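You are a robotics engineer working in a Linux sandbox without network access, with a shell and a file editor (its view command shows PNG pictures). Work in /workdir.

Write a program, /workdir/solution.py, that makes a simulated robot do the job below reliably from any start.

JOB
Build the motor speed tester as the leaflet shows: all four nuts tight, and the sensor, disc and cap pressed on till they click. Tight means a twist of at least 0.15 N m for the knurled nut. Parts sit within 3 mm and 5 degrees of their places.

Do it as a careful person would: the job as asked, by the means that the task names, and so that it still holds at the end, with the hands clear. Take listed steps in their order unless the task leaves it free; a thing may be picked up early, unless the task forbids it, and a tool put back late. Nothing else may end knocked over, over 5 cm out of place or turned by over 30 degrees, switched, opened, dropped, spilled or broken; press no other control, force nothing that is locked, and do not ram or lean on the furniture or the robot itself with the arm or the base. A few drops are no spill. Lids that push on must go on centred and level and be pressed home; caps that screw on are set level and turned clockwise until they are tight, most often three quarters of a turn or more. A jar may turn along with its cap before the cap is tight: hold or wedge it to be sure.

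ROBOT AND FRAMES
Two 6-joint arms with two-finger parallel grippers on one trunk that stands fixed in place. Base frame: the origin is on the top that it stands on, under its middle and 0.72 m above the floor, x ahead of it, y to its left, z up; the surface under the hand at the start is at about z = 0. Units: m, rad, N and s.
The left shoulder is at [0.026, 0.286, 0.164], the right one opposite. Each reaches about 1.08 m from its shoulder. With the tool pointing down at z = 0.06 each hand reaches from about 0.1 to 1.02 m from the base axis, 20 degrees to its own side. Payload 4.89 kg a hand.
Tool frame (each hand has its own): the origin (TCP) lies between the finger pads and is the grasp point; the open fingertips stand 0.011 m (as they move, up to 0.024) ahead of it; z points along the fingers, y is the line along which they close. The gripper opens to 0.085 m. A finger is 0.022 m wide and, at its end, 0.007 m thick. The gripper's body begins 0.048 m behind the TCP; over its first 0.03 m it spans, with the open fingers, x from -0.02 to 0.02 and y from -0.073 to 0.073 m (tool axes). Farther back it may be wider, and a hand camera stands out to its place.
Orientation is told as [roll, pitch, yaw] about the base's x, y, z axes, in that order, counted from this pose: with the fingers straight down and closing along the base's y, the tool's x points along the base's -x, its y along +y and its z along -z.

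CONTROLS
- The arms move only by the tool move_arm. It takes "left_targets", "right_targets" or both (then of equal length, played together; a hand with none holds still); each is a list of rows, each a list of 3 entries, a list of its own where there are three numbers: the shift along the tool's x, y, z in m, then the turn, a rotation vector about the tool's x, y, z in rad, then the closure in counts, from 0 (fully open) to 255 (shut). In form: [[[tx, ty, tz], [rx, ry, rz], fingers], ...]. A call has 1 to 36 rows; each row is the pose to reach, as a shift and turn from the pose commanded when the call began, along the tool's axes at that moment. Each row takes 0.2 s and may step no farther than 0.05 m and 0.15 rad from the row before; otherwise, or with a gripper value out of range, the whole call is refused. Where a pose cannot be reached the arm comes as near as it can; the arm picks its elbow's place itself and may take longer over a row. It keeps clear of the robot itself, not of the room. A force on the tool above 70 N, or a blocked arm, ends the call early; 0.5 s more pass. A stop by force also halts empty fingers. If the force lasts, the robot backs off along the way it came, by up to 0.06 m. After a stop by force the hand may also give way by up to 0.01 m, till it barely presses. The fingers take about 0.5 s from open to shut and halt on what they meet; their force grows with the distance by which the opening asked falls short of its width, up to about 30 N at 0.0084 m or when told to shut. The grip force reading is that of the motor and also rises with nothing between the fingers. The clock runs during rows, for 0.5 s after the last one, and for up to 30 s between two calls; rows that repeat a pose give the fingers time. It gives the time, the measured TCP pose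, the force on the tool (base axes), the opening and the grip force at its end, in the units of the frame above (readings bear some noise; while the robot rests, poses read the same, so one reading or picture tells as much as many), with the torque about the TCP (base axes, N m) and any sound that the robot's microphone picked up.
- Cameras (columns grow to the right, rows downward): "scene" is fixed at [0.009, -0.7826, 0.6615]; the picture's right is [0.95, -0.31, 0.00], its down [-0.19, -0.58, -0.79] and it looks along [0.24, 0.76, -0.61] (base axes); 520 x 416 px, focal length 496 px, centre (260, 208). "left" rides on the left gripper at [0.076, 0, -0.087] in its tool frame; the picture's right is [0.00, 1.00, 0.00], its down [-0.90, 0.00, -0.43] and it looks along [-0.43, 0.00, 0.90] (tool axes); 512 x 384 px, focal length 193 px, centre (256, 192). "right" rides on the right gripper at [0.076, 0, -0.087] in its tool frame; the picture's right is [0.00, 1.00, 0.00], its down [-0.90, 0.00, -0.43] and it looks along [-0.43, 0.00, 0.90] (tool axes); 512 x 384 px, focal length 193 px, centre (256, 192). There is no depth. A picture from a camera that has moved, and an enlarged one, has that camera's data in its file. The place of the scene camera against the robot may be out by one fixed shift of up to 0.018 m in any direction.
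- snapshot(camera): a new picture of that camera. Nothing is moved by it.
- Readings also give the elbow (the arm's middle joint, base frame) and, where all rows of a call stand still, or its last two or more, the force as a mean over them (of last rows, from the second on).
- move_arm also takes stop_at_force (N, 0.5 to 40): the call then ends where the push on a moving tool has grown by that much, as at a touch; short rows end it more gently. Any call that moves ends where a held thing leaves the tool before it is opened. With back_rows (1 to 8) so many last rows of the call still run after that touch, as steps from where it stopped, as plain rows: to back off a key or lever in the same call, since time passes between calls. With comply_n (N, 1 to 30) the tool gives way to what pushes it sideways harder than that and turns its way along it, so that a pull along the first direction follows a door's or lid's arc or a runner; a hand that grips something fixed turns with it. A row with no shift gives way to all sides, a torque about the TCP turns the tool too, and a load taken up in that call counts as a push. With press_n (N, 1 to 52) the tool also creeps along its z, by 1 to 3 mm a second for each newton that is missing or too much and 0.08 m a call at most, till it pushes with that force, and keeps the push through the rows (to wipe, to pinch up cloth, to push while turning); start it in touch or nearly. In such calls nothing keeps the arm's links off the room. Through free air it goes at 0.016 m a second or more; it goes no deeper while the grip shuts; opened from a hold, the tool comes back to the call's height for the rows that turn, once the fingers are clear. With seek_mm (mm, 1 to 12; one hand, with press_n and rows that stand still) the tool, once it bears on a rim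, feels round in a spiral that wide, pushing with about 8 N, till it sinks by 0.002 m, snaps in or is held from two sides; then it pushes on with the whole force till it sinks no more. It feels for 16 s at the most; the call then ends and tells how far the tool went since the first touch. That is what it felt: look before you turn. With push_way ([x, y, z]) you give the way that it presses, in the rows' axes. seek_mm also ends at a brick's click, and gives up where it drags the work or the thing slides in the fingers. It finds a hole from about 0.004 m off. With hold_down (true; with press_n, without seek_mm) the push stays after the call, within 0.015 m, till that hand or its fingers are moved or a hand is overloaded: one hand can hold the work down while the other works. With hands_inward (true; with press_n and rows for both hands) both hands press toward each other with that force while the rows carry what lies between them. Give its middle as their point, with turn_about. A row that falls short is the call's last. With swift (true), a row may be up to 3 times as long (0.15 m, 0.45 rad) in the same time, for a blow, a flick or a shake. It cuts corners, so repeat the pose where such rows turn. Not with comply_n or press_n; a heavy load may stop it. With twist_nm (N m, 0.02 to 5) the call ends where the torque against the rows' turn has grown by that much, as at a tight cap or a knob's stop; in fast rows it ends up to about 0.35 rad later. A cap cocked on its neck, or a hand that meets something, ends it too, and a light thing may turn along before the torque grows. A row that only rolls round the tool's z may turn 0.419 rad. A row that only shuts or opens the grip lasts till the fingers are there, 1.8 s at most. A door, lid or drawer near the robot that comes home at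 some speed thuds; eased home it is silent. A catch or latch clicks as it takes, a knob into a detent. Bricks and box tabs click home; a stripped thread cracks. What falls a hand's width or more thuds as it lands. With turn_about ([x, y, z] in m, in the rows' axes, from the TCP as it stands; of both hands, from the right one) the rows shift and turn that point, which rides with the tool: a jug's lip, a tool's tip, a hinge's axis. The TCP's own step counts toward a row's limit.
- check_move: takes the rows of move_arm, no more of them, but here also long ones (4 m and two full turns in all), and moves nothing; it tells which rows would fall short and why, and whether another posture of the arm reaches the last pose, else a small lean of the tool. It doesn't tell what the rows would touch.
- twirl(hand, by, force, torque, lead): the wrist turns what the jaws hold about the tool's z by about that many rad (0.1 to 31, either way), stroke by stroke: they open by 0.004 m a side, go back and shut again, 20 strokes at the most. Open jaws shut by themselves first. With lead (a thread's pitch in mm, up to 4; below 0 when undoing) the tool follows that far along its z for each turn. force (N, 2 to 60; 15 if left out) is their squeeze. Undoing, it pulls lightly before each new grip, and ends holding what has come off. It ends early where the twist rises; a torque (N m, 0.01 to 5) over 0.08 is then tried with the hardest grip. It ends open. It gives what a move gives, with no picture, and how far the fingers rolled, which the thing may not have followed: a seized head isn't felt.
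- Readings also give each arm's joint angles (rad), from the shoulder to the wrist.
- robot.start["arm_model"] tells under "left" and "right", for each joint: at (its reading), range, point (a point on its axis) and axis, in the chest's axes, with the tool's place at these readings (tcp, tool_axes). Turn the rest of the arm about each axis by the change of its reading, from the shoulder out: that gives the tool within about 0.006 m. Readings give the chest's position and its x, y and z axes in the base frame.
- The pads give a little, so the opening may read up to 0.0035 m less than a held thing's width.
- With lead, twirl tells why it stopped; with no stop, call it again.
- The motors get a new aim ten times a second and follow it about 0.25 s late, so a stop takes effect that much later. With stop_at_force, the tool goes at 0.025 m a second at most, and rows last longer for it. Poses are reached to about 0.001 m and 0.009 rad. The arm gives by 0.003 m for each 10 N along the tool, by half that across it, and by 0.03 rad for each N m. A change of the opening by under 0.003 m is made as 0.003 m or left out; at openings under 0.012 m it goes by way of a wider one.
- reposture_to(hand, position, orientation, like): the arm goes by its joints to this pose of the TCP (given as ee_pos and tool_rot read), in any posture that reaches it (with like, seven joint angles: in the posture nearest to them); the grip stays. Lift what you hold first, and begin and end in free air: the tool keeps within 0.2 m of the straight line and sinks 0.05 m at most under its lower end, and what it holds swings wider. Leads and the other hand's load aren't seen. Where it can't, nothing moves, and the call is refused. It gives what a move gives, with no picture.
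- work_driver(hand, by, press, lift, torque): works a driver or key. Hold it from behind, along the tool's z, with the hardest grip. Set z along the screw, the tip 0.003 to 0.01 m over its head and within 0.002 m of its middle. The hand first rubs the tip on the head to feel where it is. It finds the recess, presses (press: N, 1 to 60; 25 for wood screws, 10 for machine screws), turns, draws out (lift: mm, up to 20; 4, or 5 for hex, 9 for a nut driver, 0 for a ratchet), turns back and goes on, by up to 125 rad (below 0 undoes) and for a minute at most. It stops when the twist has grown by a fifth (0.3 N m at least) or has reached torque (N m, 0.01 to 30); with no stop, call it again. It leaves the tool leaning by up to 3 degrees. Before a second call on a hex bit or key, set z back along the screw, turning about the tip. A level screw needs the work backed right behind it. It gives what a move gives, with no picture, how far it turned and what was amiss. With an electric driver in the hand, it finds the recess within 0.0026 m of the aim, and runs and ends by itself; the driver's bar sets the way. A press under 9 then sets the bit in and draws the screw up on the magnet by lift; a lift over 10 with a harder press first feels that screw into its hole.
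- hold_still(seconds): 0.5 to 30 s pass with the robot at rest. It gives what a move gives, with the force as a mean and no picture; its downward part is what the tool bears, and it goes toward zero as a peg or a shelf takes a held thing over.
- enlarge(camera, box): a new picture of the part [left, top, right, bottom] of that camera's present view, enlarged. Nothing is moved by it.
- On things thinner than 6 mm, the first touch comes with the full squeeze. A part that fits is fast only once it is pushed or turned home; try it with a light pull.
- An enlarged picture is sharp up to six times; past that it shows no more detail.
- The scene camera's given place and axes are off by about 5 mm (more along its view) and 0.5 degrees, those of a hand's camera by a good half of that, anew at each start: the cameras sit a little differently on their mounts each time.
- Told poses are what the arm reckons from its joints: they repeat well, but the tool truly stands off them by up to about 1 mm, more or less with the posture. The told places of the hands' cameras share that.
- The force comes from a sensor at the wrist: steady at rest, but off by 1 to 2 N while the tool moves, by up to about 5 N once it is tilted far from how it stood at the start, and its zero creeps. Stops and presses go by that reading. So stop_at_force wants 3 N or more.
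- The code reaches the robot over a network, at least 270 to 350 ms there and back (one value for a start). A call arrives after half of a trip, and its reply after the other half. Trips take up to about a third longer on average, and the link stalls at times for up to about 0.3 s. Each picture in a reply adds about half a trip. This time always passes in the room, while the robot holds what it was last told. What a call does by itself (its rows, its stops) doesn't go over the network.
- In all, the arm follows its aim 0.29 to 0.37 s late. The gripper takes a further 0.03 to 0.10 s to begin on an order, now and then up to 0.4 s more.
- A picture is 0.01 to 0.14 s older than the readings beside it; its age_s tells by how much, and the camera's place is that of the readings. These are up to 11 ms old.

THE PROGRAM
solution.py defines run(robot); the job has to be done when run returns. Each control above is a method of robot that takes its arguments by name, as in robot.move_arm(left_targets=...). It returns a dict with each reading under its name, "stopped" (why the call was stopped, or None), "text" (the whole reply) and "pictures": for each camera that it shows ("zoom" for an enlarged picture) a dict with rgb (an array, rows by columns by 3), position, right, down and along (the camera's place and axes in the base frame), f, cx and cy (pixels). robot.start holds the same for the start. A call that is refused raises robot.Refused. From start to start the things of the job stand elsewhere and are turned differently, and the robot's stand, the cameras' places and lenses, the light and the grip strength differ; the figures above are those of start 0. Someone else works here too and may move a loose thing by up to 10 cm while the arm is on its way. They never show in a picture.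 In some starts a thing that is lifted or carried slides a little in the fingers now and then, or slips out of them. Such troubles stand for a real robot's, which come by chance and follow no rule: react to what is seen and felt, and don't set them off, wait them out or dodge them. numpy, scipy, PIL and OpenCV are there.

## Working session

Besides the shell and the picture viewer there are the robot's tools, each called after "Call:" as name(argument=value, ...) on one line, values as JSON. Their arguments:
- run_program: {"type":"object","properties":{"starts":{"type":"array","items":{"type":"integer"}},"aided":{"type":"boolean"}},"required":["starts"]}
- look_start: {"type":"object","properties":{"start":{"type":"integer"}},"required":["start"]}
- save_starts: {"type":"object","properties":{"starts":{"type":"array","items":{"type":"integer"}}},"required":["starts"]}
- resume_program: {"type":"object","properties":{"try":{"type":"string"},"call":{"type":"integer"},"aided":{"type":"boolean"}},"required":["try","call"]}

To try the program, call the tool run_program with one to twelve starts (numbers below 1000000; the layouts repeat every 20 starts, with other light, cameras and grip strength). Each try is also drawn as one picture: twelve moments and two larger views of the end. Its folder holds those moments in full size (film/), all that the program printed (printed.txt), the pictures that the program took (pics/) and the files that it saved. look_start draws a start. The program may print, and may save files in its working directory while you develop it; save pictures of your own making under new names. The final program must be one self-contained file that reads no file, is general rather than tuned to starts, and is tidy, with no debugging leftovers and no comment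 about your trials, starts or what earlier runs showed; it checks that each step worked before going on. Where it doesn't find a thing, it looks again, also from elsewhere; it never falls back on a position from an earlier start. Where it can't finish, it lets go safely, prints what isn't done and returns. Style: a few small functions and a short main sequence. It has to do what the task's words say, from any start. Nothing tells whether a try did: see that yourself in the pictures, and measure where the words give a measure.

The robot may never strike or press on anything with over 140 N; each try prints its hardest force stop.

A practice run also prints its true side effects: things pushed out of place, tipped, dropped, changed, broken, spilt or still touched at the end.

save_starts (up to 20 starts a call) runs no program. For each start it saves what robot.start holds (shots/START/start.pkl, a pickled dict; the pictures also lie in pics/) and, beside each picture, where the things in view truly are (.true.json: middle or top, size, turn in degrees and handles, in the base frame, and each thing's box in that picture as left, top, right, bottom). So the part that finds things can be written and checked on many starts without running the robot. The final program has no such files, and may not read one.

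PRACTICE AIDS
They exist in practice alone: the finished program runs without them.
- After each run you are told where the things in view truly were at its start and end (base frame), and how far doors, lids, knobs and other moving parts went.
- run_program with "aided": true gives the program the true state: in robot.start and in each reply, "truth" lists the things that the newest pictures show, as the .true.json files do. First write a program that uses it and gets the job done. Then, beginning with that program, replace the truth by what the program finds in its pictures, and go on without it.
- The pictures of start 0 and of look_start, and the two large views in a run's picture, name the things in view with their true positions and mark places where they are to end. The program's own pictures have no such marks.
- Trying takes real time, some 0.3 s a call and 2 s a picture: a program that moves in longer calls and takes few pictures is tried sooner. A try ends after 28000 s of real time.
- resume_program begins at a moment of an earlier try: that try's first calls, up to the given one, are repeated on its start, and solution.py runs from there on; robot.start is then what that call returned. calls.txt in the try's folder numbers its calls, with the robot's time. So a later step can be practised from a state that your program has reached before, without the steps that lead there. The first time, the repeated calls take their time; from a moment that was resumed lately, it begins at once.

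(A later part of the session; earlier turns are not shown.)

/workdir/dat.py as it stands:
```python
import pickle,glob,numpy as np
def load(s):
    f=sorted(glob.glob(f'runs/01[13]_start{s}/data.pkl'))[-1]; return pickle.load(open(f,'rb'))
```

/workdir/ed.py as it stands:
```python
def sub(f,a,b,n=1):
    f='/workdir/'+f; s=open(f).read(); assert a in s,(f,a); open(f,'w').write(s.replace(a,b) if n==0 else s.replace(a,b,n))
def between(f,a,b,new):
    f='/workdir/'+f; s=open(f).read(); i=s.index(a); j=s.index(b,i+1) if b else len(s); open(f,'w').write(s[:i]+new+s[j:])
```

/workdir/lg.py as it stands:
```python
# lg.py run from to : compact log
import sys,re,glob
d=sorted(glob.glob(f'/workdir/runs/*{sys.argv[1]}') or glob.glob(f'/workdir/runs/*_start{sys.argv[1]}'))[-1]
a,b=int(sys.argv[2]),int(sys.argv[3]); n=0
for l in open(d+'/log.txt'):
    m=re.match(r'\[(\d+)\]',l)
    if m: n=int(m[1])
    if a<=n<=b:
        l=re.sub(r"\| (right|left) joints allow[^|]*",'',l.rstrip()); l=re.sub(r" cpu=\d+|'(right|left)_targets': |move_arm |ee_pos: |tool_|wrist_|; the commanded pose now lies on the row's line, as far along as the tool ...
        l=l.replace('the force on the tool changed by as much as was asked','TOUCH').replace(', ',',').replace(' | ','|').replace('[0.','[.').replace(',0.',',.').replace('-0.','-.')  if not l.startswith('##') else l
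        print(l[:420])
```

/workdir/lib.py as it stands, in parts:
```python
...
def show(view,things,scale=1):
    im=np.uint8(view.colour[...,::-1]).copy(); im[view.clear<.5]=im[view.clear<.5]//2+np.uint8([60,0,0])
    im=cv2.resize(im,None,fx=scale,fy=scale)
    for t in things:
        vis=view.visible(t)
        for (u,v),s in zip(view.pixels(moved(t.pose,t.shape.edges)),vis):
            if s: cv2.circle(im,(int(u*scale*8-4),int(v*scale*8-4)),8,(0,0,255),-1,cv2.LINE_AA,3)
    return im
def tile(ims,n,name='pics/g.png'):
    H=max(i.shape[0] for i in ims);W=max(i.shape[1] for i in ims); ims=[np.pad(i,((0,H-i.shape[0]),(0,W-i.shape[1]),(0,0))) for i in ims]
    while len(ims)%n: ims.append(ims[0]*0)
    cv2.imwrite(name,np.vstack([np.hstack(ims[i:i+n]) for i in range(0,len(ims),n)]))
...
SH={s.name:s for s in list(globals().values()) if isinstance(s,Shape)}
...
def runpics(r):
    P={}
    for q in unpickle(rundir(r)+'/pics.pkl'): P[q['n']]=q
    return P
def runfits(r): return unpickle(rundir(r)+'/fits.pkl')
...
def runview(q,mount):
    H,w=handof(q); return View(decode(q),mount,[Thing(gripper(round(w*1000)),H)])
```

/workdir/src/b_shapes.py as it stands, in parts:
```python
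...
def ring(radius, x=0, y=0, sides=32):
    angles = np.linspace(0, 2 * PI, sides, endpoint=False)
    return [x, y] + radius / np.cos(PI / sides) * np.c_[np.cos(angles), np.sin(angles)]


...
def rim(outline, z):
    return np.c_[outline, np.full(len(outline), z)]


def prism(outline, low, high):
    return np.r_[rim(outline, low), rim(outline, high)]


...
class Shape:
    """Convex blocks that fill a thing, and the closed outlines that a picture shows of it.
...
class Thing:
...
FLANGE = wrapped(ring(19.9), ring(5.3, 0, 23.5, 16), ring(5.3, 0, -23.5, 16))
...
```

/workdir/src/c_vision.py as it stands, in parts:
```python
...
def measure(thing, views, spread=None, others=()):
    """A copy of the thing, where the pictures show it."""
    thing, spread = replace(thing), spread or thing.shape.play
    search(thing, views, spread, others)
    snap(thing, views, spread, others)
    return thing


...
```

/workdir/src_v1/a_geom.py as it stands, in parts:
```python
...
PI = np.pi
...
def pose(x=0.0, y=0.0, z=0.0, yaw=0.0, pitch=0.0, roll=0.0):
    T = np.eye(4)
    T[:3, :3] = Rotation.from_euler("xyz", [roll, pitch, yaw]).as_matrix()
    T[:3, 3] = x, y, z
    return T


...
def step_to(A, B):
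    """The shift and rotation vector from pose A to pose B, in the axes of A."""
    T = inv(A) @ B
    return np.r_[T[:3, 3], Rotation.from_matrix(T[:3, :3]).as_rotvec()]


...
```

```bash
cd /workdir && cat > t27.py <<'E'
from lib import *
def mk(zf,zb):
    return Shape("motor",[prism(ring(18, sides=16), 0, zf-5), prism(FLANGE, zf-5, zf),prism(ring(7.75, sides=12), zf, zb), prism(ring(5, sides=12), zb, 117)],
      [rim(FLANGE, zf), rim(ring(2.4, 0, 23.5, 12), zf), rim(ring(2.4, 0, -23.5, 12), zf), rim(ring(7.85, sides=24), zb)], period=PI,key=[rim([(-3.8, 3), (3.8, 3)], 117.6)])
for r in '018_start33','018_start27','018_start31','018_start32':
    P=runpics(r)
    for f in runfits(r):
        if f['name']=='motor':
            v=runview(P[f['n'][0]],f['mount']); o=[Thing(SH[o],p) for o,p in f['others'] if o in SH]; s=''
            for zf,zb in (76,88),(74,86):
                t=measure(Thing(mk(zf,zb),f['pose']),[v],(0.002,0.002,0.006,0,0,.03),o)
                s+=f"  {(t.pose[:3,3]*1000).round(1)} s{t.score:.2f}"
            print(r[-2:],f['n'],f['who'],(f['pose'][:3,3]*1000).round(1),f"{f['score']:.2f}",s)
E
python3 t27.py; python3 lg.py 018_start27 233 262 | cut -c1-260
```

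```text
33 [257] spot [ 478.2 -256.3    0. ] 0.89   [ 478.3 -256.3   -1.5] s0.99  [ 478.3 -256.3    0.5] s0.99
33 [260] spot [ 477.7 -256.3    0. ] 0.78   [ 478.4 -256.3   -1.6] s0.99  [ 478.4 -256.3    0.4] s0.99
33 [268] measure_held [ 325.5 -115.8  148.6] 0.73   [ 325.6 -116.6  146.9] s0.98  [ 325.6 -116.6  148.9] s0.98
33 [275] spot [ 325.6 -115.4   40.8] 0.88   [ 325.5 -115.4   41.4] s0.88  [ 325.5 -115.4   43.4] s0.88
27 [235] spot [ 593.3 -379.3    0. ] 0.92   [ 593.3 -379.3   -1.7] s0.99  [ 593.3 -379.3    0.3] s0.99
27 [238] spot [ 592.3 -379.3    0. ] 0.86   [ 592.9 -379.1   -1.6] s1.00  [ 592.9 -379.1    0.4] s1.00
27 [246] measure_held [ 359.6 -124.1  148.5] 0.74   [ 357.3 -123.9  142.6] s0.94  [ 357.3 -123.9  144.6] s0.94
27 [254] measure_held [ 358.  -125.8   45.4] 0.79   [ 356.8 -125.9   42.4] s0.89  [ 356.8 -125.9   44.4] s0.89
27 [257] measure_held [ 357.3 -123.8   44.4] 0.74   [ 356.  -124.    41.6] s0.88  [ 356.1 -124.    43.5] s0.88
27 [278] spot [255.2   3.2   0. ] 0.88   [255.3   3.2  -1.8] s1.00  [255.3   3.2   0.2] s1.00
27 [281] spot [254.4   2.7   0. ] 0.69   [254.8   3.1  -2. ] s0.99  [254.8   3.1   0. ] s0.99
27 [289] measure_held [ 357.1 -128.5  148.4] 0.81   [ 356.2 -128.5  146.1] s0.95  [ 356.2 -128.5  148.1] s0.95
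27 [293] measure_held [ 359.8 -127.6   43.2] 0.74   [ 358.7 -127.6   40.3] s0.93  [ 358.7 -127.6   42.3] s0.95
27 [296] measure_held [ 359.4 -126.7   42.6] 0.69   [ 358.3 -126.7   39.8] s0.78  [ 358.3 -126.7   41.8] s0.78
27 [299] measure_held [ 359.3 -126.9   42.5] 0.76   [ 358.2 -126.9   40.1] s0.95  [ 358.2 -126.9   42.1] s0.95
27 [305] spot [ 358.4 -127.8   40.3] 0.80   [ 358.3 -127.8   40.9] s0.84  [ 358.3 -127.8   42.9] s0.84
31 [233] spot [ 478.5 -269.1    0. ] 0.96   [ 478.5 -269.1   -1.1] s0.99  [ 478.5 -269.1    0.9] s1.00
31 [236] spot [ 478.4 -268.4    0. ] 0.80   [ 478.5 -268.9   -1.5] s0.96  [ 478.5 -268.9    0.5] s0.99
31 [244] measure_held [ 189.7 -118.5  148.5] 0.82   [ 189.7 -119.2  146.6] s0.96  [ 189.7 -119.2  148.7] s0.96
31 [251] spot [ 189.  -118.7   40.5] 0.88   [ 188.9 -118.8   41.6] s0.95  [ 188.9 -118.8   43.6] s0.96
32 [28] spot [235.7 356.8   0. ] 0.85   [235.8 357.   -1.8] s0.96  [235.8 357.    0.2] s0.95
32 [31] spot [235.4 356.8   0. ] 0.80   [235.8 356.8  -1.9] s1.00  [235.8 356.8   0.1] s1.00
[233] enlarge {camera: right,box: [213,87,298,154]} <fit/spot/look>
## M fit [233] <nut [337.0, -43.2, 111.4] yaw73.3 tilt0.0 s0.83> d [-0.8, -0.4, 0.0] [0.0, 0.0, 0.0]
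## STEP 10 motor after call 233 t 1042.0
[234] {14 rows last [-.0324,-.4614,.005] [.001,-.001,.786] 134} <inspect/go/travel>
    time: 1047.1|[.651,-.3947,.1726]|rot: [.004,.0,-.264]|force: [-.3,.0,.4]|torque: [.02,-.08,.01]|opening: 0.0403|grip_force: 0.0 
[235] enlarge {camera: right,box: [198,50,312,184]} <inspect/spot/look>
## M inspect [235] <motor [593.3, -379.3, 0.0] yaw99.6 tilt0.0 s0.92> d [-1.4, -1.1, 0.0] [0.0, 0.0, 1.4]
## KEY motor [0.58, -0.01]
[236] {7 rows last [.0606,-.0007,-.0624] [.001,-.0,-.43] 183} <pick/go/travel>
    time: 1050.3|[.5921,-.3791,.2346]|rot: [.002,-.001,.164]|force: [.3,-.4,.5]|torque: [.08,.01,.0]|opening: 0.0243|grip_force: 0.1 
[237] {3 rows last [-.0,-.0001,.0748] [.0,.0,-.0] 183} <fetch/pick/straight>
    time: 1051.8|[.5923,-.3791,.1601]|rot: [.002,-.001,.164]|force: [.0,-.1,.8]|torque: [.04,-.02,.0]|opening: 0.0243|grip_force: 0.0 
[238] enlarge {camera: right,box: [212,147,297,227]} <pick/spot/look>
## M pick [238] <motor [592.3, -379.3, 0.0] yaw-80.6 tilt0.0 s0.86> d [-0.2, -1.0, 0.0] [0.0, 0.0, -0.1]
[239] {2 rows last [.001,.0001,.01] [.0,.0,.002] 183} <fetch/pick/straight>
    time: 1053.8|[.5913,-.3788,.1505]|rot: [.002,-.001,.164]|force: [.0,-.2,.5]|torque: [.04,-.03,-.01]|opening: 0.0243|grip_force: 0.2 
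[240] {2 rows last [.0,-.0001,.0351] [.0,.0,.0] 183,stop_at_force: 6} <fetch/pick/straight>
    time: 1056.3|[.5915,-.3796,.1152]|rot: [.002,-.001,.164]|force: [.4,.1,1.0]|torque: [.0,.03,.0]|opening: 0.0243|grip_force: 0.1 
[241] {2 rows last [-.0,.0,-.0] [-.0,.0,.0] 255} <fetch/pick/set_fingers>
    time: 1057.9|[.5915,-.3797,.1155]|rot: [-.003,.002,.164]|force: [.1,-1.1,1.0]|mean force: [.18,-.62,1.16]|torque: [.0,-.02,.01]|opening: 0.0096|grip_force: 36.9 
[242] {2 rows last [.0,.0001,-.0249] [-.0,-.0,-.0] 255,stop_at_force: 15} <fetch/pick/straight>
    time: 1060.1|[.5914,-.3794,.1399]|rot: [-.002,.0,.164]|force: [.5,-.3,-2.0]|torque: [.07,.04,-.02]|opening: 0.0096|grip_force: 37.2 
[243] {3 rows last [.0,-.0,-.055] [-.0,-.0,-.0] 255} <fetch/pick/straight>
    time: 1061.6|[.5913,-.3795,.1948]|rot: [-.002,.0,.164]|force: [-.2,.1,-2.1]|torque: [-.01,-.05,-.02]|opening: 0.0096|grip_force: 37.2 
[244] {26 rows last [.1858,.2906,-.0689] [.0,-.0,-2.946] 255} <line_up/go/travel>
    time: 1068.0|[.3604,-.1236,.264]|rot: [-.002,-.002,3.112]|force: [.3,-.4,-1.5]|torque: [.09,.0,-.01]|opening: 0.0096|grip_force: 36.1 
[245] enlarge {camera: right,box: [168,128,342,202]} <follow_tester/spot/look>
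## M follow_tester [245] <top plate [359.2, -123.3, 103.0] yaw88.2 tilt0.0 s0.95> d [-0.1, 0.3, -0.4] [0.0, 0.0, -0.1]
[246] enlarge {camera: right,box: [212,162,298,259]} <line_up/measure_held/look>
## M measure_held [246] <motor [359.6, -124.1, 148.5] yaw88.4 tilt0.2 s0.74> d [-0.3, 0.7, 0.0] [-0.0, -0.0, 0.1]
[247] {2 rows last [-.0005,-.0007,.0255] [-.0,.0,.003] 255} <fit/line_up/straight>
    time: 1070.6|[.3599,-.1231,.2383]|rot: [-.002,.0,3.11]|force: [.2,-.4,-1.0]|torque: [.09,-.01,.0]|opening: 0.0096|grip_force: 36.5 
[248] {4 rows last [-.0,.0,.0868] [.0,-.0,.0] 255,stop_at_force: 8} <fit/lower/straight>
    time: 1072.2|[.3603,-.1232,.2304]|rot: [-.002,.002,3.11]|force: [.7,.0,-1.3]|torque: [.03,-.15,.0]|opening: 0.0096|grip_force: 37.0|stopped in row 1: TOUCH
## LEFT motor [-0.4, -0.7, 74.9, -2.0, -2.0, 2.0]
[249] {4 rows last [-.0,.0,.0] [-.0,-.0,.0] 255,press_n: 15,seek_mm: 4} <fit/lower/press>
    time: 1084.0|[.3651,-.1213,.183]|rot: [.024,-.019,3.119]|force: [-.3,.4,-.7]|mean force: [1.06,-.68,5.42]|torque: [.06,-.09,-.01]|opening: 0.0096|grip_force: 36.9|the right tool went since the first touch: [.0044,.0016,-.0475]|stopped in row 4: it sank and
## SOUGHT motor [-1.4, -3.0, 27.6, 18.9, 24.1, 11.2]
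[250] {2 rows last [.0006,-.0008,.0316] [.0,-.0,.0] 255,stop_at_force: 8} <fit/lower/straight>
    time: 1085.4|[.3657,-.1214,.1824]|rot: [.025,-.014,3.119]|force: [1.2,-.5,-2.3]|torque: [.11,-.19,.0]|opening: 0.0096|grip_force: 37.2|stopped in row 1: TOUCH
## LEFT motor [-1.6, -4.2, 27.0, 13.9, 25.0, 11.1]
[251] {4 rows last [.0,.0,-.0] [.0,-.0,.0] 255,press_n: 15,seek_mm: 4} <fit/lower/press>
    time: 1089.7|[.3632,-.1203,.1669]|rot: [.038,-.035,3.122]|force: [.0,.2,-1.8]|mean force: [.47,-1.43,5.85]|torque: [.01,-.04,.0]|opening: 0.0096|grip_force: 36.7|the right tool went since the first touch: [-.0026,.0007,-.0154]|stopped in row 4: it sank and
## SOUGHT motor [-2.1, 0.7, 11.6, 34.8, 38.2, 14.6]
[252] {2 rows last [.0005,-.0006,.0156] [-.0,-.0,.0] 255,stop_at_force: 8} <fit/lower/straight>
    time: 1091.2|[.3636,-.1207,.1611]|rot: [.039,-.033,3.122]|force: [.1,-.9,-1.5]|torque: [.06,-.06,-.02]|opening: 0.0096|grip_force: 36.3|stopped in row 1: TOUCH
## LEFT motor [-2.6, 0.1, 5.8, 32.8, 39.2, 14.6]
[253] {4 rows last [-.0,.0,-.0] [.0,.0,-.0] 255,press_n: 15,seek_mm: 4} <fit/lower/press>
    time: 1108.8|[.3632,-.1206,.1607]|rot: [.039,-.035,3.114]|force: [-.2,-8.5,9.5]|mean force: [-.35,.1,6.21]|torque: [-.07,.01,.1]|opening: 0.0096|grip_force: 36.8|the right tool went since the first touch: [-.0005,.0,-.0004]
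## SOUGHT motor [-2.5, 0.7, 5.4, 35.0, 39.0, 6.6]
[254] enlarge {camera: right,box: [213,162,299,259]} <lower/measure_held/look>
## M measure_held [254] <motor [358.0, -125.8, 45.4] yaw88.2 tilt3.0 s0.79> d [0.5, 0.1, 0.0] [-0.0, 0.0, -0.4]
[255] {2 rows last [.0003,-.0004,.0094] [-.0,.0,.0] 255,stop_at_force: 8} <fit/lower/straight>
    time: 1110.7|[.3633,-.1209,.1606]|rot: [.033,-.033,3.11]|force: [.6,-.7,-1.6]|torque: [.03,-.12,-.02]|opening: 0.0096|grip_force: 36.5|stopped in row 2: TOUCH
## LEFT motor [-2.2, 0.9, 5.3, 32.9, 33.1, -4.6]
[256] {4 rows last [.0,.0,-.0] [-.0,.0,.0] 255,press_n: 15,seek_mm: 4} <fit/lower/press>
    time: 1128.2|[.3638,-.1229,.1597]|rot: [.007,-.044,3.119]|force: [-2.1,8.4,3.8]|mean force: [.1,-.15,6.1]|torque: [.53,-.03,-.07]|opening: 0.0096|grip_force: 36.6|the right tool went since the first touch: [.0003,-.0019,-.0008]
## SOUGHT motor [-1.2, 1.6, 4.4, 43.9, 7.3, 4.0]
[257] enlarge {camera: right,box: [214,163,299,260]} <lower/measure_held/look>
## M measure_held [257] <motor [357.3, -123.8, 44.4] yaw88.2 tilt2.6 s0.74> d [0.3, -0.6, 0.0] [-0.0, -0.0, -0.3]
## FAILED the motor does not go in
[258] {3 rows last [-.0,.0,-.05] [.0,.0,.0] 255,stop_at_force: 20} <recover/straight>
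    time: 1132.0|[.3654,-.1241,.2046]|rot: [.012,-.045,3.119]|force: [-1.1,2.7,-7.1]|torque: [.45,-.06,-.02]|opening: 0.0096|grip_force: 36.8 
[259] {28 rows last [-.0769,-.3216,-.0767] [-.21,-.015,3.111] 255} <look_round/go/travel>
    time: 1138.8|[.2987,.1999,.2781]|rot: [-.011,.176,.005]|force: [.0,-.5,-1.2]|torque: [.1,-.09,-.02]|opening: 0.0096|grip_force: 36.9 
[260] snapshot {camera: right} <take_stock/look_round/look>
[261] {8 rows last [-.2167,-.0006,-.0416] [-.007,.002,.001] 255} <look_round/go/travel>
    time: 1143.1|[.5193,.2,.2804]|rot: [-.01,.178,-.004]|force: [-.2,.2,-1.6]|torque: [.01,-.1,.03]|opening: 0.0096|grip_force: 36.7 
[262] snapshot {camera: right} <take_stock/look_round/look>
```

```bash
cd /workdir && python3 - <<'E'
from ed import *
between('src/b_shapes.py','MOTOR = Shape','SENSOR = Shape','''MOTOR = Shape("motor",
              [prism(ring(18, sides=16), 0, 69), prism(FLANGE, 69, 74),
               prism(ring(7.75, sides=12), 74, 86), prism(ring(5, sides=12), 86, 117)],
              [rim(FLANGE, 74.2), rim(ring(2.4, 0, 23.5, 12), 74.2), rim(ring(2.4, 0, -23.5, 12), 74.2),
               rim(ring(7.85, sides=24), 86.2)], period=PI,
              key=[rim([(-3.8, 3), (3.8, 3)], 117.6)], tint=(42, 0.08))
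''')
E
cat > t28.py <<'E'
from lib import *
import collections
R=collections.defaultdict(list)
for r in '018_start33','018_start27','018_start31','018_start32','018_start25','017_start31','017_start13','017_start7':
    P=runpics(r)
    for f in runfits(r):
        if f['who']=='measure_held' and f['spread'][0]>0.001:
            v=runview(P[f['n'][0]],f['mount']); s=SH[f['name']]
            t=Thing(s,f['before'],pivot=f['pivot'])
            m=measure(t,[v],(0.004,0.003,0.008,0,0,min(.02,s.period)))
            d=step_to(f['before']@f['pivot'],m.pose@f['pivot'])*1000; d0=step_to(f['before']@f['pivot'],f['pose']@f['pivot'])*1000
            R[s.name].append(f"{r[-2:]}/{f['n'][0]} ({d[0]:.1f},{d[2]:.1f})s{m.score:.2f} [{d0[0]:.1f} s{f['score']:.2f}]")
for k in R: print(k,' | '.join(R[k]))
E
python3 t28.py
```

```text
post 33/39 (2.6,-0.8)s1.00 [1.9 s1.00] | 33/61 (1.1,-0.9)s0.98 [0.3 s0.93] | 33/81 (2.5,-0.9)s1.00 [1.7 s1.00] | 33/101 (2.7,-0.8)s1.00 [2.0 s1.00] | 27/39 (0.2,-1.4)s0.98 [-1.0 s0.95] | 27/61 (1.4,-2.2)s1.00 [-0.6 s0.91] | 27/83 (0.5,-1.4)s1.00 [-0.8 s0.98] | 27/105 (1.1,-0.8)s1.00 [0.4 s1.00] | 31/39 (-1.5,2.6)s0.83 [0.9 s0.93] | 31/59 (0.5,-1.0)s0.93 [-0.3 s0.86] | 31/79 (1.0,-0.7)s0.93 [0.4 s0.98] | 31/101 (0.5,-2.5)s0.96 [-1.6 s0.86] | 32/67 (1.5,-2.2)s0.98 [-0.4 s1.00] | 32/89 (1.3,-1.2)s0.96 [0.3 s0.94] | 32/109 (1.3,-2.1)s1.00 [-0.4 s1.00] | 32/129 (1.3,-4.0)s0.98 [-2.0 s0.89] | 25/39 (1.6,-2.0)s0.96 [-0.2 s0.89] | 25/61 (1.5,-1.6)s1.00 [0.1 s1.00] | 25/81 (1.2,-1.0)s1.00 [0.4 s1.00] | 25/101 (1.4,-1.3)s0.95 [0.4 s0.94] | 31/35 (-1.3,1.1)s1.00 [1.3 s1.00] | 31/35 (-1.3,1.1)s1.00 [-0.4 s0.98] | 31/39 (0.8,-0.3)s0.86 [2.0 s0.91] | 31/39 (0.8,-0.3)s0.86 [0.4 s0.85] | 31/57 (-1.6,1.4)s0.96 [1.1 s1.00] | 31/57 (-1.6,1.4)s0.96 [-0.5 s0.98] | 31/61 (-1.9,1.3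)s0.80 [1.4 s0.91] | 31/61 (-1.9,1.3)s0.80 [-0.8 s0.80] | 31/79 (-2.3,2.5)s0.85 [1.2 s0.96] | 31/79 (-2.3,2.5)s0.85 [-0.3 s0.91] | 31/83 (0.9,-1.2)s0.89 [1.9 s0.87] | 31/83 (0.9,-1.2)s0.89 [-0.0 s0.85] | 31/101 (-1.3,1.9)s0.87 [1.8 s0.93] | 31/101 (-1.3,1.9)s0.87 [0.3 s0.93] | 31/105 (-0.2,0.5)s0.96 [1.9 s0.93] | 31/105 (-0.2,0.5)s0.96 [0.3 s0.89] | 13/35 (0.7,-1.3)s0.89 [2.2 s0.98] | 13/35 (0.7,-1.3)s0.89 [-0.6 s0.89] | 13/39 (1.5,-1.3)s0.98 [2.8 s0.91] | 13/39 (1.5,-1.3)s0.98 [0.3 s0.80] | 13/57 (1.0,-1.4)s0.80 [2.5 s0.98] | 13/57 (1.0,-1.4)s0.80 [-0.3 s0.66] | 13/61 (1.8,-1.1)s1.00 [3.3 s0.96] | 13/61 (1.8,-1.1)s1.00 [0.8 s0.71] | 13/81 (1.8,-1.6)s1.00 [4.0 s0.86] | 13/81 (1.8,-1.6)s1.00 [0.4 s0.73] | 13/85 (2.0,-1.9)s1.00 [2.8 s1.00] | 13/85 (2.0,-1.9)s1.00 [0.2 s0.91] | 13/105 (0.9,-1.2)s0.89 [2.3 s1.00] | 13/105 (0.9,-1.2)s0.89 [-0.1 s0.77] | 13/109 (1.3,-1.6)s1.00 [2.3 s1.00] | 13/109 (1.3,-1.6)s1.00 [-0.2 s0.93] | t7/35 (0.1,-0.2)s0.98 [2.2 s0.98] | t7/35 (0.1,-0.2)s0.98 [-0.1 s0.89] | t7/39 (2.5,-2.0)s1.00 [3.6 s0.96] | t7/39 (2.5,-2.0)s1.00 [0.7 s0.85] | t7/57 (-0.0,0.1)s0.96 [2.1 s0.98] | t7/57 (-0.0,0.1)s0.96 [0.1 s0.93] | t7/61 (2.5,-1.6)s1.00 [4.3 s0.98] | t7/61 (2.5,-1.6)s1.00 [0.9 s0.84] | t7/79 (0.8,-1.6)s0.84 [2.8 s0.98] | t7/79 (0.8,-1.6)s0.84 [-0.6 s0.73] | t7/83 (1.3,-1.6)s0.98 [2.9 s0.89] | t7/83 (1.3,-1.6)s0.98 [-0.2 s0.85] | t7/101 (1.4,-1.7)s1.00 [3.4 s0.98] | t7/101 (1.4,-1.7)s1.00 [-0.1 s0.70] | t7/105 (1.3,-1.6)s1.00 [3.1 s1.00] | t7/105 (1.3,-1.6)s1.00 [-0.2 s0.68]
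top plate 33/123 (0.1,-0.4)s0.95 [0.0 s0.97] | 27/125 (-0.3,-0.1)s0.97 [-0.3 s0.97] | 31/123 (0.1,0.3)s0.89 [0.1 s0.91] | 32/149 (-0.1,-0.4)s0.97 [-0.2 s0.97] | 31/123 (0.2,0.2)s0.97 [0.3 s0.99] | 31/123 (0.2,0.2)s0.97 [0.1 s0.97] | 31/127 (-0.9,-4.5)s0.91 [-0.8 s0.91] | 31/127 (-0.9,-4.5)s0.91 [0.1 s0.37] | 13/127 (-0.1,0.1)s0.99 [-0.2 s0.99] | 13/127 (-0.1,0.1)s0.99 [-0.1 s1.00] | 13/131 (-0.0,-0.0)s0.99 [-0.1 s1.00] | 13/131 (-0.0,-0.0)s0.99 [-0.0 s1.00] | t7/125 (0.1,-0.0)s0.98 [0.2 s0.98] | t7/125 (0.1,-0.0)s0.98 [0.1 s0.98] | t7/129 (0.3,-0.1)s0.95 [0.4 s0.94] | t7/129 (0.3,-0.1)s0.95 [0.3 s0.95]
nut 33/144 (1.0,0.2)s1.00 [1.1 s0.98] | 33/169 (0.9,0.2)s1.00 [1.1 s1.00] | 33/194 (0.5,0.1)s0.98 [0.6 s0.98] | 33/243 (1.1,-0.3)s1.00 [0.9 s1.00] | 27/146 (0.6,-0.8)s0.96 [-0.0 s0.96] | 27/171 (0.5,-0.7)s0.94 [-0.0 s0.98] | 27/196 (0.3,-0.6)s0.96 [-0.1 s0.98] | 27/221 (0.1,-0.6)s1.00 [-0.4 s1.00] | 31/144 (0.1,-0.1)s0.96 [0.0 s0.93] | 31/169 (0.3,-0.2)s1.00 [0.1 s1.00] | 31/194 (1.2,-0.0)s1.00 [1.1 s1.00] | 31/219 (-0.1,0.4)s1.00 [0.2 s1.00]
motor 33/268 (1.4,0.1)s0.98 [0.6 s0.73] | 27/246 (1.9,-4.1)s0.94 [-0.3 s0.74] | 27/254 (1.6,-1.2)s0.89 [0.5 s0.79] | 27/257 (1.5,-1.1)s0.91 [0.3 s0.74] | 27/289 (2.4,-0.5)s0.95 [1.5 s0.81] | 27/293 (1.0,-1.2)s0.93 [-0.1 s0.74] | 27/296 (1.3,-1.0)s0.78 [0.2 s0.69] | 27/299 (1.2,-0.6)s0.95 [0.1 s0.76] | 31/244 (0.5,-0.0)s0.96 [-0.2 s0.82]
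sensor 33/288 (1.4,-2.7)s0.97 [-0.6 s0.87] | 27/318 (3.4,-4.4)s1.00 [0.3 s0.65] | 31/264 (2.7,-3.9)s0.95 [-0.2 s0.70]
disc 33/309 (-1.4,-0.4)s1.00 [-1.4 s1.00] | 27/339 (0.4,-0.6)s1.00 [0.4 s1.00] | 31/285 (1.0,-0.7)s1.00 [1.0 s1.00]
cap 33/331 (-0.9,-0.5)s0.87 [-1.3 s0.87] | 27/382 (0.3,-0.6)s0.89 [-0.1 s1.00] | 31/307 (0.7,-0.5)s0.94 [0.4 s1.00]
```

```bash
cd /workdir && for r in 33 27 31; do grep -E '^## (LEFT|SOUGHT|PRESSED) (sensor|disc|cap|motor)' runs/018_start$r/log.txt | cut -c4-60 | tr '\n' ';'; echo; done; python3 - <<'E'
from lib import *
ims=[]
for r,n in ('018_start33',288),('018_start27',318),('018_start31',264),('018_start33',39),('018_start32',129),('018_start33',144),('018_start27',246),('018_start33',331):
    P=runpics(r); f=[f for f in runfits(r) if f['n']==[n]][0]; v=runview(P[n],f['mount']); s=SH[f['name']]
    m=measure(Thing(s,f['before'],pivot=f['pivot']),[v],(0.004,0.003,0.008,0,0,min(.02,s.period)))
    ims.append(show(v,[m]))
tile(ims,4)
E
```

```text
LEFT motor [-0.9, 0.0, 1.8, 0.0, 4.0, 3.3];LEFT sensor [-0.3, -0.4, 1.1, 2.0, -2.0, 1.7];PRESSED sensor [-0.2, 0.1, -0.5, -0.0, -2.0, 1.7] ['snap';LEFT disc [0.0, 0.1, 0.8, -0.3, -2.7, 6.7];PRESSED disc [-0.1, -0.1, -3.0, 1.1, -1.3, 6.7] ['snap'];LEFT cap [-0.3, -0.1, -0.4, -0.1, 2.2, 2.1];PRESSED cap [0.7, -0.9, -4.0, 1.0, -1.7, 2.1] ['snap'];
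LEFT motor [-0.4, -0.7, 74.9, -2.0, -2.0, 2.0];SOUGHT motor [-1.4, -3.0, 27.6, 18.9, 24.1, 11.2];LEFT motor [-1.6, -4.2, 27.0, 13.9, 25.0, 11.1];SOUGHT motor [-2.1, 0.7, 11.6, 34.8, 38.2, 14.6];LEFT motor [-2.6, 0.1, 5.8, 32.8, 39.2, 14.6];SOUGHT motor [-2.5, 0.7, 5.4, 35.0, 39.0, 6.6];LEFT motor [-2.2, 0.9, 5.3, 32.9, 33.1, -4.6];SOUGHT motor [-1.2, 1.6, 4.4, 43.9, 7.3, 4.0];LEFT motor [0.6, -1.1, 3.0, -2.0, -3.0, -4.1];SOUGHT motor [-0.0, -1.2, 3.2, -5.0, 12.0, -4.2];LEFT motor [-0.1, -1.4, 3.1, -5.0, 12.0, -2.8];SOUGHT motor [0.9, -1.1, 2.6, 4.0, -2.0, 1.2];LEFT motor [1.0, -0.8, 2.6, 4.0, -2.0, -7.7];SOUGHT motor [1.0, -0.9, 2.5, 2.0, -9.0, -7.7];LEFT motor [0.7, -0.7, 2.5, 2.0, -7.0, 0.4];LEFT sensor [0.4, -0.2, 2.1, -2.0, 3.0, -1.4];PRESSED sensor [0.1, -0.3, 0.8, -1.0, 0.0, -1.4] ['snap'];LEFT disc [0.0, -0.5, 1.6, -1.8, -1.3, -1.5];PRESSED disc [-0.0, -0.6, -1.7, -3.5, -0.3, -1.5] ['snap';LEFT cap [0.0, 0.3, 0.5, -2.0, -0.0, 4.4];PRESSED cap [0.6, 0.1, -1.9, -4.0, -5.0, 4.4] ['snap'];
LEFT motor [0.3, -0.1, 2.2, -2.0, 2.0, 3.2];LEFT sensor [0.3, 0.1, 1.4, 0.0, 0.0, 6.5];PRESSED sensor [-0.0, -0.2, 0.1, -2.0, -1.0, 4.5] ['snap';LEFT disc [0.2, 0.1, 1.5, -0.3, 1.3, -5.1];PRESSED disc [0.4, 0.1, -2.1, 0.2, -0.7, -5.1] ['snap'];LEFT cap [0.3, 0.3, 1.1, -3.5, 3.5, 3.3];PRESSED cap [0.7, 0.7, -2.9, -1.4, 1.4, 3.3] ['snap'];
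```

View /workdir/pics/g.png

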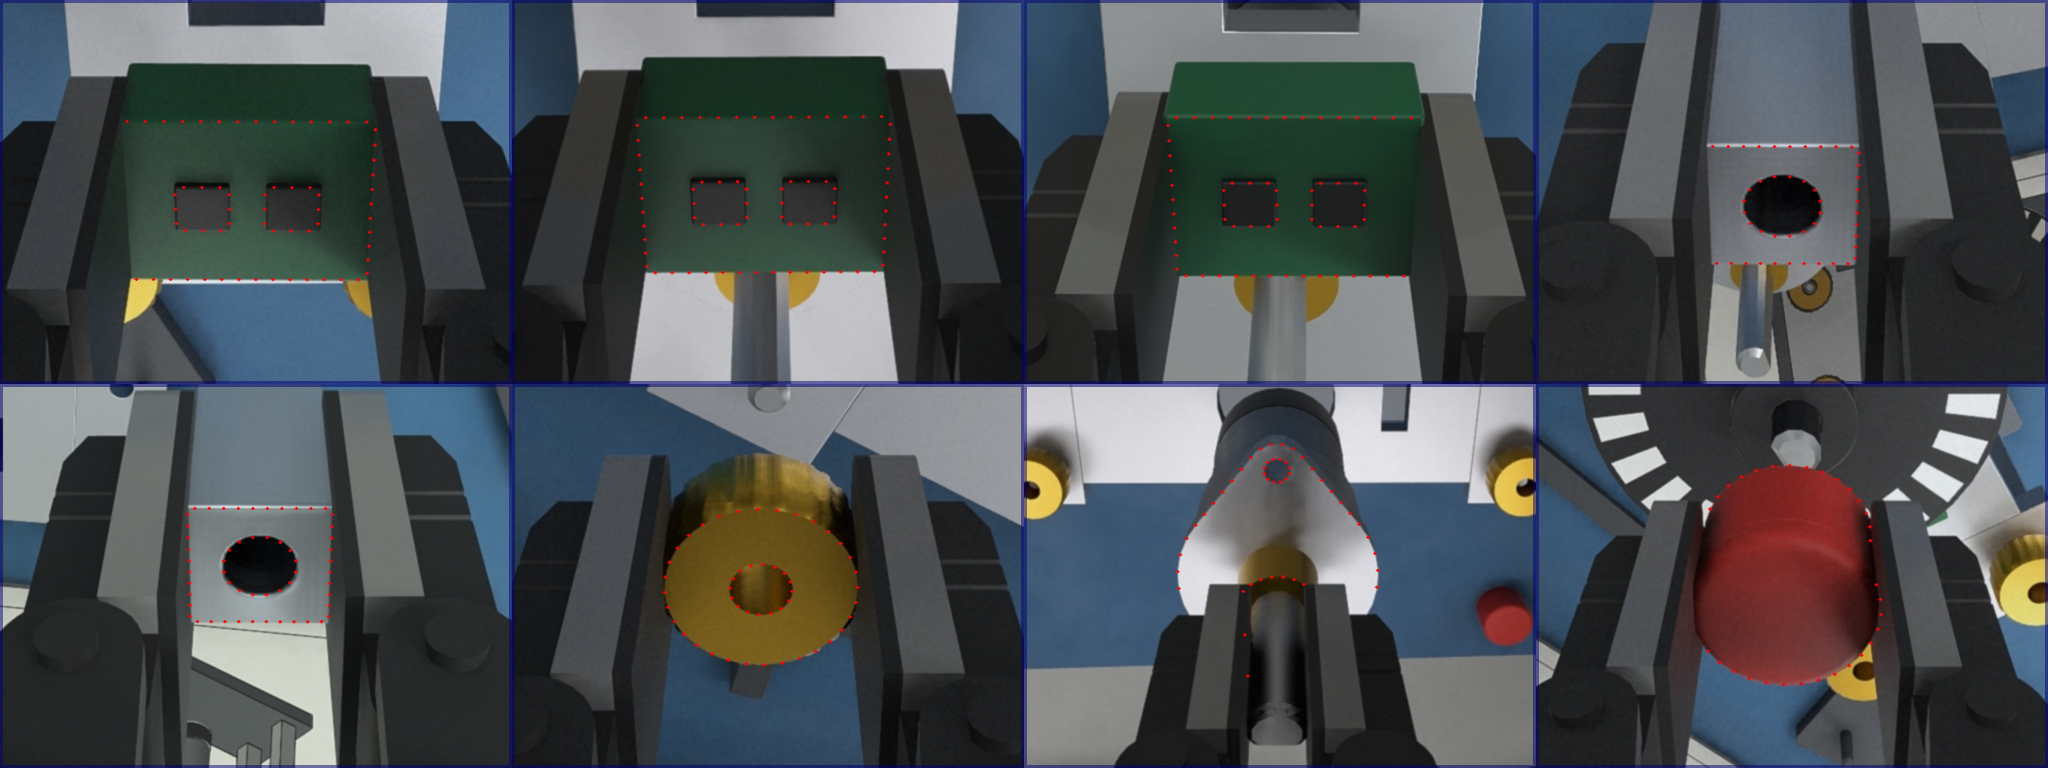

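```bash
cd /workdir && sed -i 's/return View(decode(q),mount,\[Thing(gripper(round(w\*1000)),H)\])/return View(decode(q),mount,[Thing(gripper(max(0,round(w*1000)-2)),H)])/' lib.py && cat > t28.py <<'E'
from lib import *
import collections
R=collections.defaultdict(list)
for r in '018_start33','018_start27','018_start31','018_start32','018_start25':
    P=runpics(r)
    for f in runfits(r):
        if f['who']=='measure_held' and f['spread'][0]>0.001:
            v=runview(P[f['n'][0]],f['mount']); s=SH[f['name']]
            t=Thing(s,f['before'],pivot=f['pivot'])
            m=measure(t,[v],(0.004,0.003,0.008,0,0,min(.02,s.period)))
            d=step_to(f['before']@f['pivot'],m.pose@f['pivot'])*1000; d0=step_to(f['before']@f['pivot'],f['pose']@f['pivot'])*1000
            R[s.name].append(f"({d[0]:.1f},{d[2]:.1f})s{m.score:.2f} [{d0[0]:.1f}]")
for k in R: print(k,' | '.join(R[k]))
E
python3 t28.py; grep -hE '^## (LEFT|SOUGHT) (post|nut)' runs/018_start{33,27,31,32,25}/log.txt | cut -c4-60 | awk -F'[][,]' '{printf "%s%s,%s,%s; ", substr($1,1,1) substr($1,length($1)-1,1), $2,$3,$4}'
```

```text
post (2.5,-0.8)s1.00 [1.9] | (1.1,-0.9)s0.98 [0.3] | (2.5,-0.9)s1.00 [1.7] | (2.7,-0.8)s1.00 [2.0] | (0.3,-1.5)s0.98 [-1.0] | (1.4,-2.2)s1.00 [-0.6] | (0.5,-1.4)s1.00 [-0.8] | (1.1,-0.8)s1.00 [0.4] | (-1.5,2.6)s0.82 [0.9] | (0.4,-0.9)s0.89 [-0.3] | (1.0,-0.9)s0.98 [0.4] | (0.5,-2.5)s0.95 [-1.6] | (0.6,-1.1)s0.94 [-0.4] | (-0.2,0.6)s0.94 [0.3] | (0.1,-0.6)s0.97 [-0.4] | (-0.9,-1.4)s0.91 [-2.0] | (-1.1,1.0)s0.84 [-0.2] | (-1.1,1.4)s0.91 [0.1] | (0.6,-0.2)s1.00 [0.4] | (0.7,-0.4)s0.94 [0.4]
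top plate (0.1,-0.4)s0.94 [0.0] | (-0.3,-0.1)s0.97 [-0.3] | (0.1,0.3)s0.89 [0.1] | (-0.1,-0.4)s0.97 [-0.2]
nut (0.9,0.3)s1.00 [1.1] | (0.9,0.3)s1.00 [1.1] | (0.5,0.2)s0.98 [0.6] | (1.1,-0.3)s1.00 [0.9] | (0.6,-0.8)s0.96 [-0.0] | (0.4,-0.6)s0.93 [-0.0] | (0.3,-0.5)s0.95 [-0.1] | (0.1,-0.6)s1.00 [-0.4] | (0.0,0.0)s0.95 [0.0] | (0.3,-0.1)s1.00 [0.1] | (1.2,-0.0)s1.00 [1.1] | (-0.1,0.4)s1.00 [0.2]
motor (1.4,0.1)s1.00 [0.6] | (1.9,-4.0)s1.00 [-0.3] | (1.5,-1.2)s0.95 [0.5] | (1.5,-1.1)s0.91 [0.3] | (2.4,-0.6)s1.00 [1.5] | (1.1,-1.3)s0.95 [-0.1] | (1.2,-0.9)s0.83 [0.2] | (1.2,-0.7)s0.95 [0.1] | (0.5,0.1)s0.98 [-0.2]
sensor (0.8,-2.0)s0.96 [-0.6] | (3.2,-4.2)s1.00 [0.3] | (2.6,-3.8)s0.95 [-0.2]
disc (-1.4,-0.4)s1.00 [-1.4] | (0.4,-0.6)s1.00 [0.4] | (1.0,-0.7)s1.00 [1.0]
cap (-0.9,-0.5)s0.87 [-1.3] | (0.3,-0.5)s1.00 [-0.1] | (0.6,-0.4)s1.00 [0.4]
Lt0.1, 0.8, 107.7; St0.3, -2.0, 27.8; Lt-0.0, -1.9, 1.9; Lt0.3, 0.1, -0.4; Lt-0.6, 0.0, -0.4; Lt-0.5, 1.3, 107.4; St1.1, 0.1, 93.3; Lt0.6, -1.0, 1.5; Lt0.7, 0.6, 6.0; Lt0.4, 0.5, 5.4; Lt0.1, 0.4, 5.7; Lt0.2, -0.1, 5.6; Lt0.1, -0.4, 92.4; St-0.0, -0.3, 12.5; Lt0.1, -0.3, 0.7; Lt0.5, 0.0, 108.0; St-2.2, 0.1, 27.4; Lt-2.2, 0.2, 2.0; Lt0.6, -0.1, 92.2; St0.1, -0.4, 12.5; Lt0.1, -0.3, 0.1; Lt-0.0, -0.1, 0.1; Lt0.3, -0.3, 6.7; Lt0.8, -0.3, 6.8; Lt-0.4, -0.5, 6.6; Lt-0.5, 0.0, 6.4; Lt0.3, -0.4, 0.2; Lt0.4, -0.5, 0.3; Lt0.3, 0.6, 91.9; St0.4, 0.8, 12.4; Lt0.2, 0.9, 0.2; Lt-0.2, -0.8, 94.2; St0.0, -1.6, 14.3; Lt-0.2, -1.5, 2.3; Lt0.6, 0.4, 6.3; Lt0.1, 0.6, 6.0; Lt-0.2, 0.1, 5.5; Lt0.0, 0.0, 6.1; Lt-0.1, 1.0, 92.4; St0.8, 0.5, 12.7; Lt0.8, 0.5, 0.7; Lt0.6, -0.2, 0.5; Lt-0.3, 0.1, 0.1; Lt0.0, 0.1, -0.2; Lt0.5, 0.0, 91.9; St-0.1, -0.1, 11.8; Lt-0.1, -0.1, -0.0; Lt0.5, -0.1, -0.6; Lt0.0, -0.2, -0.7; Lt-0.0, 0.6, 91.2; St-0.1, 0.1, 11.6; Lt0.8, -0.1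, -0.4; 
```

```bash
cd /workdir && cat > t28.py <<'E'
from lib import *
for r in '018_start33','018_start27','018_start31','018_start32','017_start31':
    P=runpics(r)
    for f in runfits(r):
        if f['who']=='measure_held' and f['spread'][0]>0.001 and f['name'] in ('motor','top plate','disc'):
            v=runview(P[f['n'][0]],f['mount']); s=SH[f['name']]
            t=Thing(s,f['before'],pivot=f['pivot'])
            m=measure(t,[v],(0.004,0.003,0.008,0,0.05,.02))
            d=step_to(f['before']@f['pivot'],m.pose@f['pivot'])*1000
            print(r,f['n'],s.name,d.round(1),round(m.score,2),'foot',((m.pose-f['before'])[:3,3]*1000).round(1))
E
python3 t28.py; python3 lg.py 017_start31 117 130 | grep -v '^\[' | cut -c1-200
```

```text
018_start33 [123] top plate [ 0.  -0.9 -0.4 -0.  -2.5  0.2] 0.97 foot [ 0.9 -0.2 -0.4]
018_start33 [268] motor [ 1.   0.8  0.   0.  -9.1 -0.9] 1.0 foot [ 0.1 -2.2  0. ]
018_start33 [309] disc [-1.4  0.5 -0.4  0.1 -0.4 10.8] 1.0 foot [ 0.2 -1.5 -0.4]
018_start27 [125] top plate [-0.3  0.5 -0.1  0.  -0.5  2.1] 0.97 foot [-0.5 -0.2 -0.1]
018_start27 [246] motor [ 1.7  0.6 -3.9 -0.  -5.5  1.1] 1.0 foot [-2.3 -0.6 -3.9]
018_start27 [254] motor [ 2.3  0.1 -1.6 -0.1 19.7 -6.9] 0.95 foot [-0.1 -0.2 -1.6]
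018_start27 [257] motor [ 2.4 -0.4 -1.6 -0.  21.7 -0.7] 0.93 foot [ 0.1  0.4 -1.6]
018_start27 [289] motor [ 2.4  0.7 -0.6  0.2  1.3  3.4] 1.0 foot [-2.3 -0.6 -0.6]
018_start27 [293] motor [ -0.1  -0.1  -0.4  -0.2 -24.4  -0.3] 0.95 foot [-2.7  0.2 -0.3]
018_start27 [296] motor [ 1.8 -0.  -1.2 -0.  12.5 -0.2] 0.83 foot [-0.4  0.  -1.2]
018_start27 [299] motor [ -0.3   0.3   0.6   0.3 -29.4  10.3] 0.95 foot [-3.1 -0.2  0.7]
018_start27 [339] disc [ 0.4  0.9 -0.5 -0.   4.9 -4.1] 1.0 foot [-0.7 -0.6 -0.5]
018_start31 [123] top plate [ 0.1  1.5  0.3  0.  -0.3  2.4] 0.89 foot [0.1 1.5 0.3]
018_start31 [244] motor [ 0.3  1.1  0.2 -0.1 -4.   3.6] 0.98 foot [ 1.1 -0.8  0.2]
018_start31 [285] disc [ 1.   0.7 -0.6  0.   1.3 -0.5] 1.0 foot [ 0.8  0.9 -0.6]
018_start32 [149] top plate [-0.2 -0.9 -0.3  0.  -4.6  0.2] 0.97 foot [ 0.9 -0.1 -0.3]
017_start31 [123] top plate [ 0.3 -0.3  0.1  0.1  4.4  1.8] 1.0 foot [0.3 0.1 0.1]
017_start31 [123] top plate [ 0.3 -0.3  0.1  0.1  4.4  1.8] 1.0 foot [0.3 0.1 0.1]
017_start31 [127] top plate [-0.8  1.8 -4.5  0.   4.3 -1.5] 0.91 foot [-0.8  1.8 -4.5]
017_start31 [127] top plate [-0.8  1.8 -4.5  0.   4.3 -1.5] 0.91 foot [-0.8  1.8 -4.5]
    time: 226.9|[.4098,-.0816,.148]|rot: [-.003,-.086,1.419]|force: [.1,.8,.5]|torque: [-.12,.03,.01]|opening: 0.0725|grip_force: 0.0 
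    time: 228.5|[.4112,-.0754,.0732]|rot: [-.003,-.084,1.419]|force: [.3,.4,.6]|torque: [-.07,.05,.03]|opening: 0.0725|grip_force: 0.0 
## M pick [119] <top plate [411.8, -69.9, 7.9] yaw81.4 tilt4.8 s1.00> d [0.2, 0.2, 0.0] [-0.0, 0.0, 0.0]
    time: 230.6|[.4114,-.0748,.0628]|rot: [-.003,-.085,1.419]|force: [.2,.6,1.1]|torque: [-.09,.03,.01]|opening: 0.0725|grip_force: 0.1 
    time: 233.2|[.4111,-.0716,.0279]|rot: [-.003,-.085,1.419]|force: [.2,.5,.9]|torque: [-.08,.04,.02]|opening: 0.0725|grip_force: 0.1 
    time: 235.7|[.4111,-.0716,.0282]|rot: [-.003,-.087,1.419]|force: [.0,.5,1.0]|mean force: [.13,.44,1.07]|torque: [-.09,.01,.01]|opening: 0.058|grip_force: 31.6 
## M measure_held [123] <top plate [411.7, -69.7, 8.0] yaw81.4 tilt4.7 s0.99> d [0.3, -0.3, 0.1] [0.0, 0.3, 0.1]
## M measure_held [123] <top plate [411.7, -69.8, 7.9] yaw81.4 tilt5.0 s0.97> d [0.1, -0.3, -0.0] [0.0, -0.0, 0.1]
    time: 238.6|[.4108,-.0736,.0532]|rot: [-.003,-.087,1.419]|force: [.5,.6,-1.8]|torque: [-.08,.07,.01]|opening: 0.058|grip_force: 31.9 
    time: 240.2|[.4104,-.078,.1082]|rot: [-.002,-.085,1.417]|force: [.3,.6,-2.0]|torque: [-.09,.03,-.01]|opening: 0.058|grip_force: 31.8 
    time: 244.3|[.1909,-.1164,.1707]|rot: [.0,.001,-.033]|force: [.3,.3,-1.6]|torque: [-.03,.05,.01]|opening: 0.058|grip_force: 31.5 
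## M measure_held [127] <top plate [190.2, -114.9, 145.8] yaw-1.9 tilt0.3 s0.91> d [-0.8, 1.8, -4.5] [0.0, 0.3, -0.1]
## M measure_held [127] <top plate [191.1, -116.0, 150.3] yaw-1.9 tilt0.1 s0.37> d [0.1, 0.7, 0.0] [0.0, -0.0, -0.1]
## FAILED the top plate is not in the fingers
```

```bash
cd /workdir && grep -E '^## (STOCK|FAILED|STEP|M (inspect|pick) \[[0-9]+\] <nut)' runs/018_start32/log.txt | cut -c1-250; tail -5 runs/018_start32/calls.txt; grep -n heard runs/01[5-8]*/log.txt | sed -E 's/time.*heard/heard/' | cut -c1-150
```

```text
## STOCK peg b(428,724)0.63 top p(468,484)0.84 nut(250,560)0.94 nut(312,688)0.93 nut(198,592)0.92 nut(226,460)0.91 motor(236,356)0.60 senso(326,334)0.67 disc(76,294)0.63 cap(388,298)0.85
## STOCK peg b(428,722)0.65 top p(468,484)0.84 nut(250,560)0.94 nut(312,688)0.93 nut(226,460)0.92 nut(198,592)0.92 motor(240,710)0.66 senso(326,334)0.69 disc(76,294)0.65 cap(388,298)0.84
## STEP 1 post after call 54 t 128.7
## STEP 2 post after call 76 t 179.4
## STEP 3 post after call 96 t 214.0
## STEP 4 post after call 116 t 251.7
## STEP 5 top plate after call 136 t 285.7
## STEP 6 nut after call 157 t 319.2
## M inspect [159] <nut [250.2, 560.1, 0.0] yaw0.0 tilt0.0 s1.00> d [0.2, 0.1, 0.0] [0.0, 0.0, 0.0]
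## M pick [162] <nut [250.3, 560.2, 0.0] yaw0.0 tilt0.0 s1.00> d [0.0, 0.1, 0.0] [0.0, 0.0, 0.0]
## M inspect [173] <nut [150.4, 815.2, 0.0] yaw-45.0 tilt0.0 s0.96> d [0.2, 0.1, 0.0] [0.0, 0.0, 0.0]
## M pick [176] <nut [150.5, 815.2, 0.0] yaw-45.0 tilt0.0 s1.00> d [0.1, -0.0, 0.0] [0.0, 0.0, 0.0]
## FAILED the nut did not come along
## STOCK peg b(428,722)0.82 nut(312,688)0.93 nut(226,460)0.93 nut(198,592)0.91 nut(160,756)0.89 motor(240,710)0.63 senso(326,334)0.67 disc(76,294)0.63 cap(388,298)0.86
## STEP 6 nut after call 197 t 399.4
## M inspect [199] <nut [311.8, 687.8, 0.0] yaw0.0 tilt0.0 s1.00> d [-0.2, -0.2, 0.0] [0.0, 0.0, 0.0]
## M pick [202] <nut [311.2, 687.7, 0.0] yaw0.0 tilt0.0 s0.00> d [-0.7, -0.1, 0.0] [0.0, 0.0, 0.0]
## FAILED the nut is no longer there
198 408.8 s move_arm
199 409.0 s enlarge
200 416.2 s move_arm
201 417.7 s move_arm
202 418.0 s enlarge
runs/015_start13/log.txt:317:    heard: thud | stopped in row 1 (right hand): the force on the tool changed by as much as was asked; the commanded pos
runs/015_start7/log.txt:79:    heard: thud
runs/018_start25/log.txt:255:    heard: thud | hardest press of base, trunk or arm so far: 44 N | stops so far: 1 | stopped in row 3 (left hand): the 
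runs/018_start27/log.txt:692:    heard: snap
runs/018_start27/log.txt:740:    heard: snap
runs/018_start27/log.txt:821:    heard: snap | stopped in row 2 (right hand): the force on the tool changed by as much as was asked; the commanded pos
runs/018_start31/log.txt:570:    heard: snap
runs/018_start31/log.txt:618:    heard: snap
runs/018_start31/log.txt:660:    heard: snap | stopped in row 2 (right hand): the force on the tool changed by as much as was asked; the commanded pos
runs/018_start33/log.txt:617:    heard: snap
runs/018_start33/log.txt:665:    heard: snap
runs/018_start33/log.txt:707:    heard: snap | stopped in row 2 (right hand): the force on the tool changed by as much as was asked; the commanded pos
```

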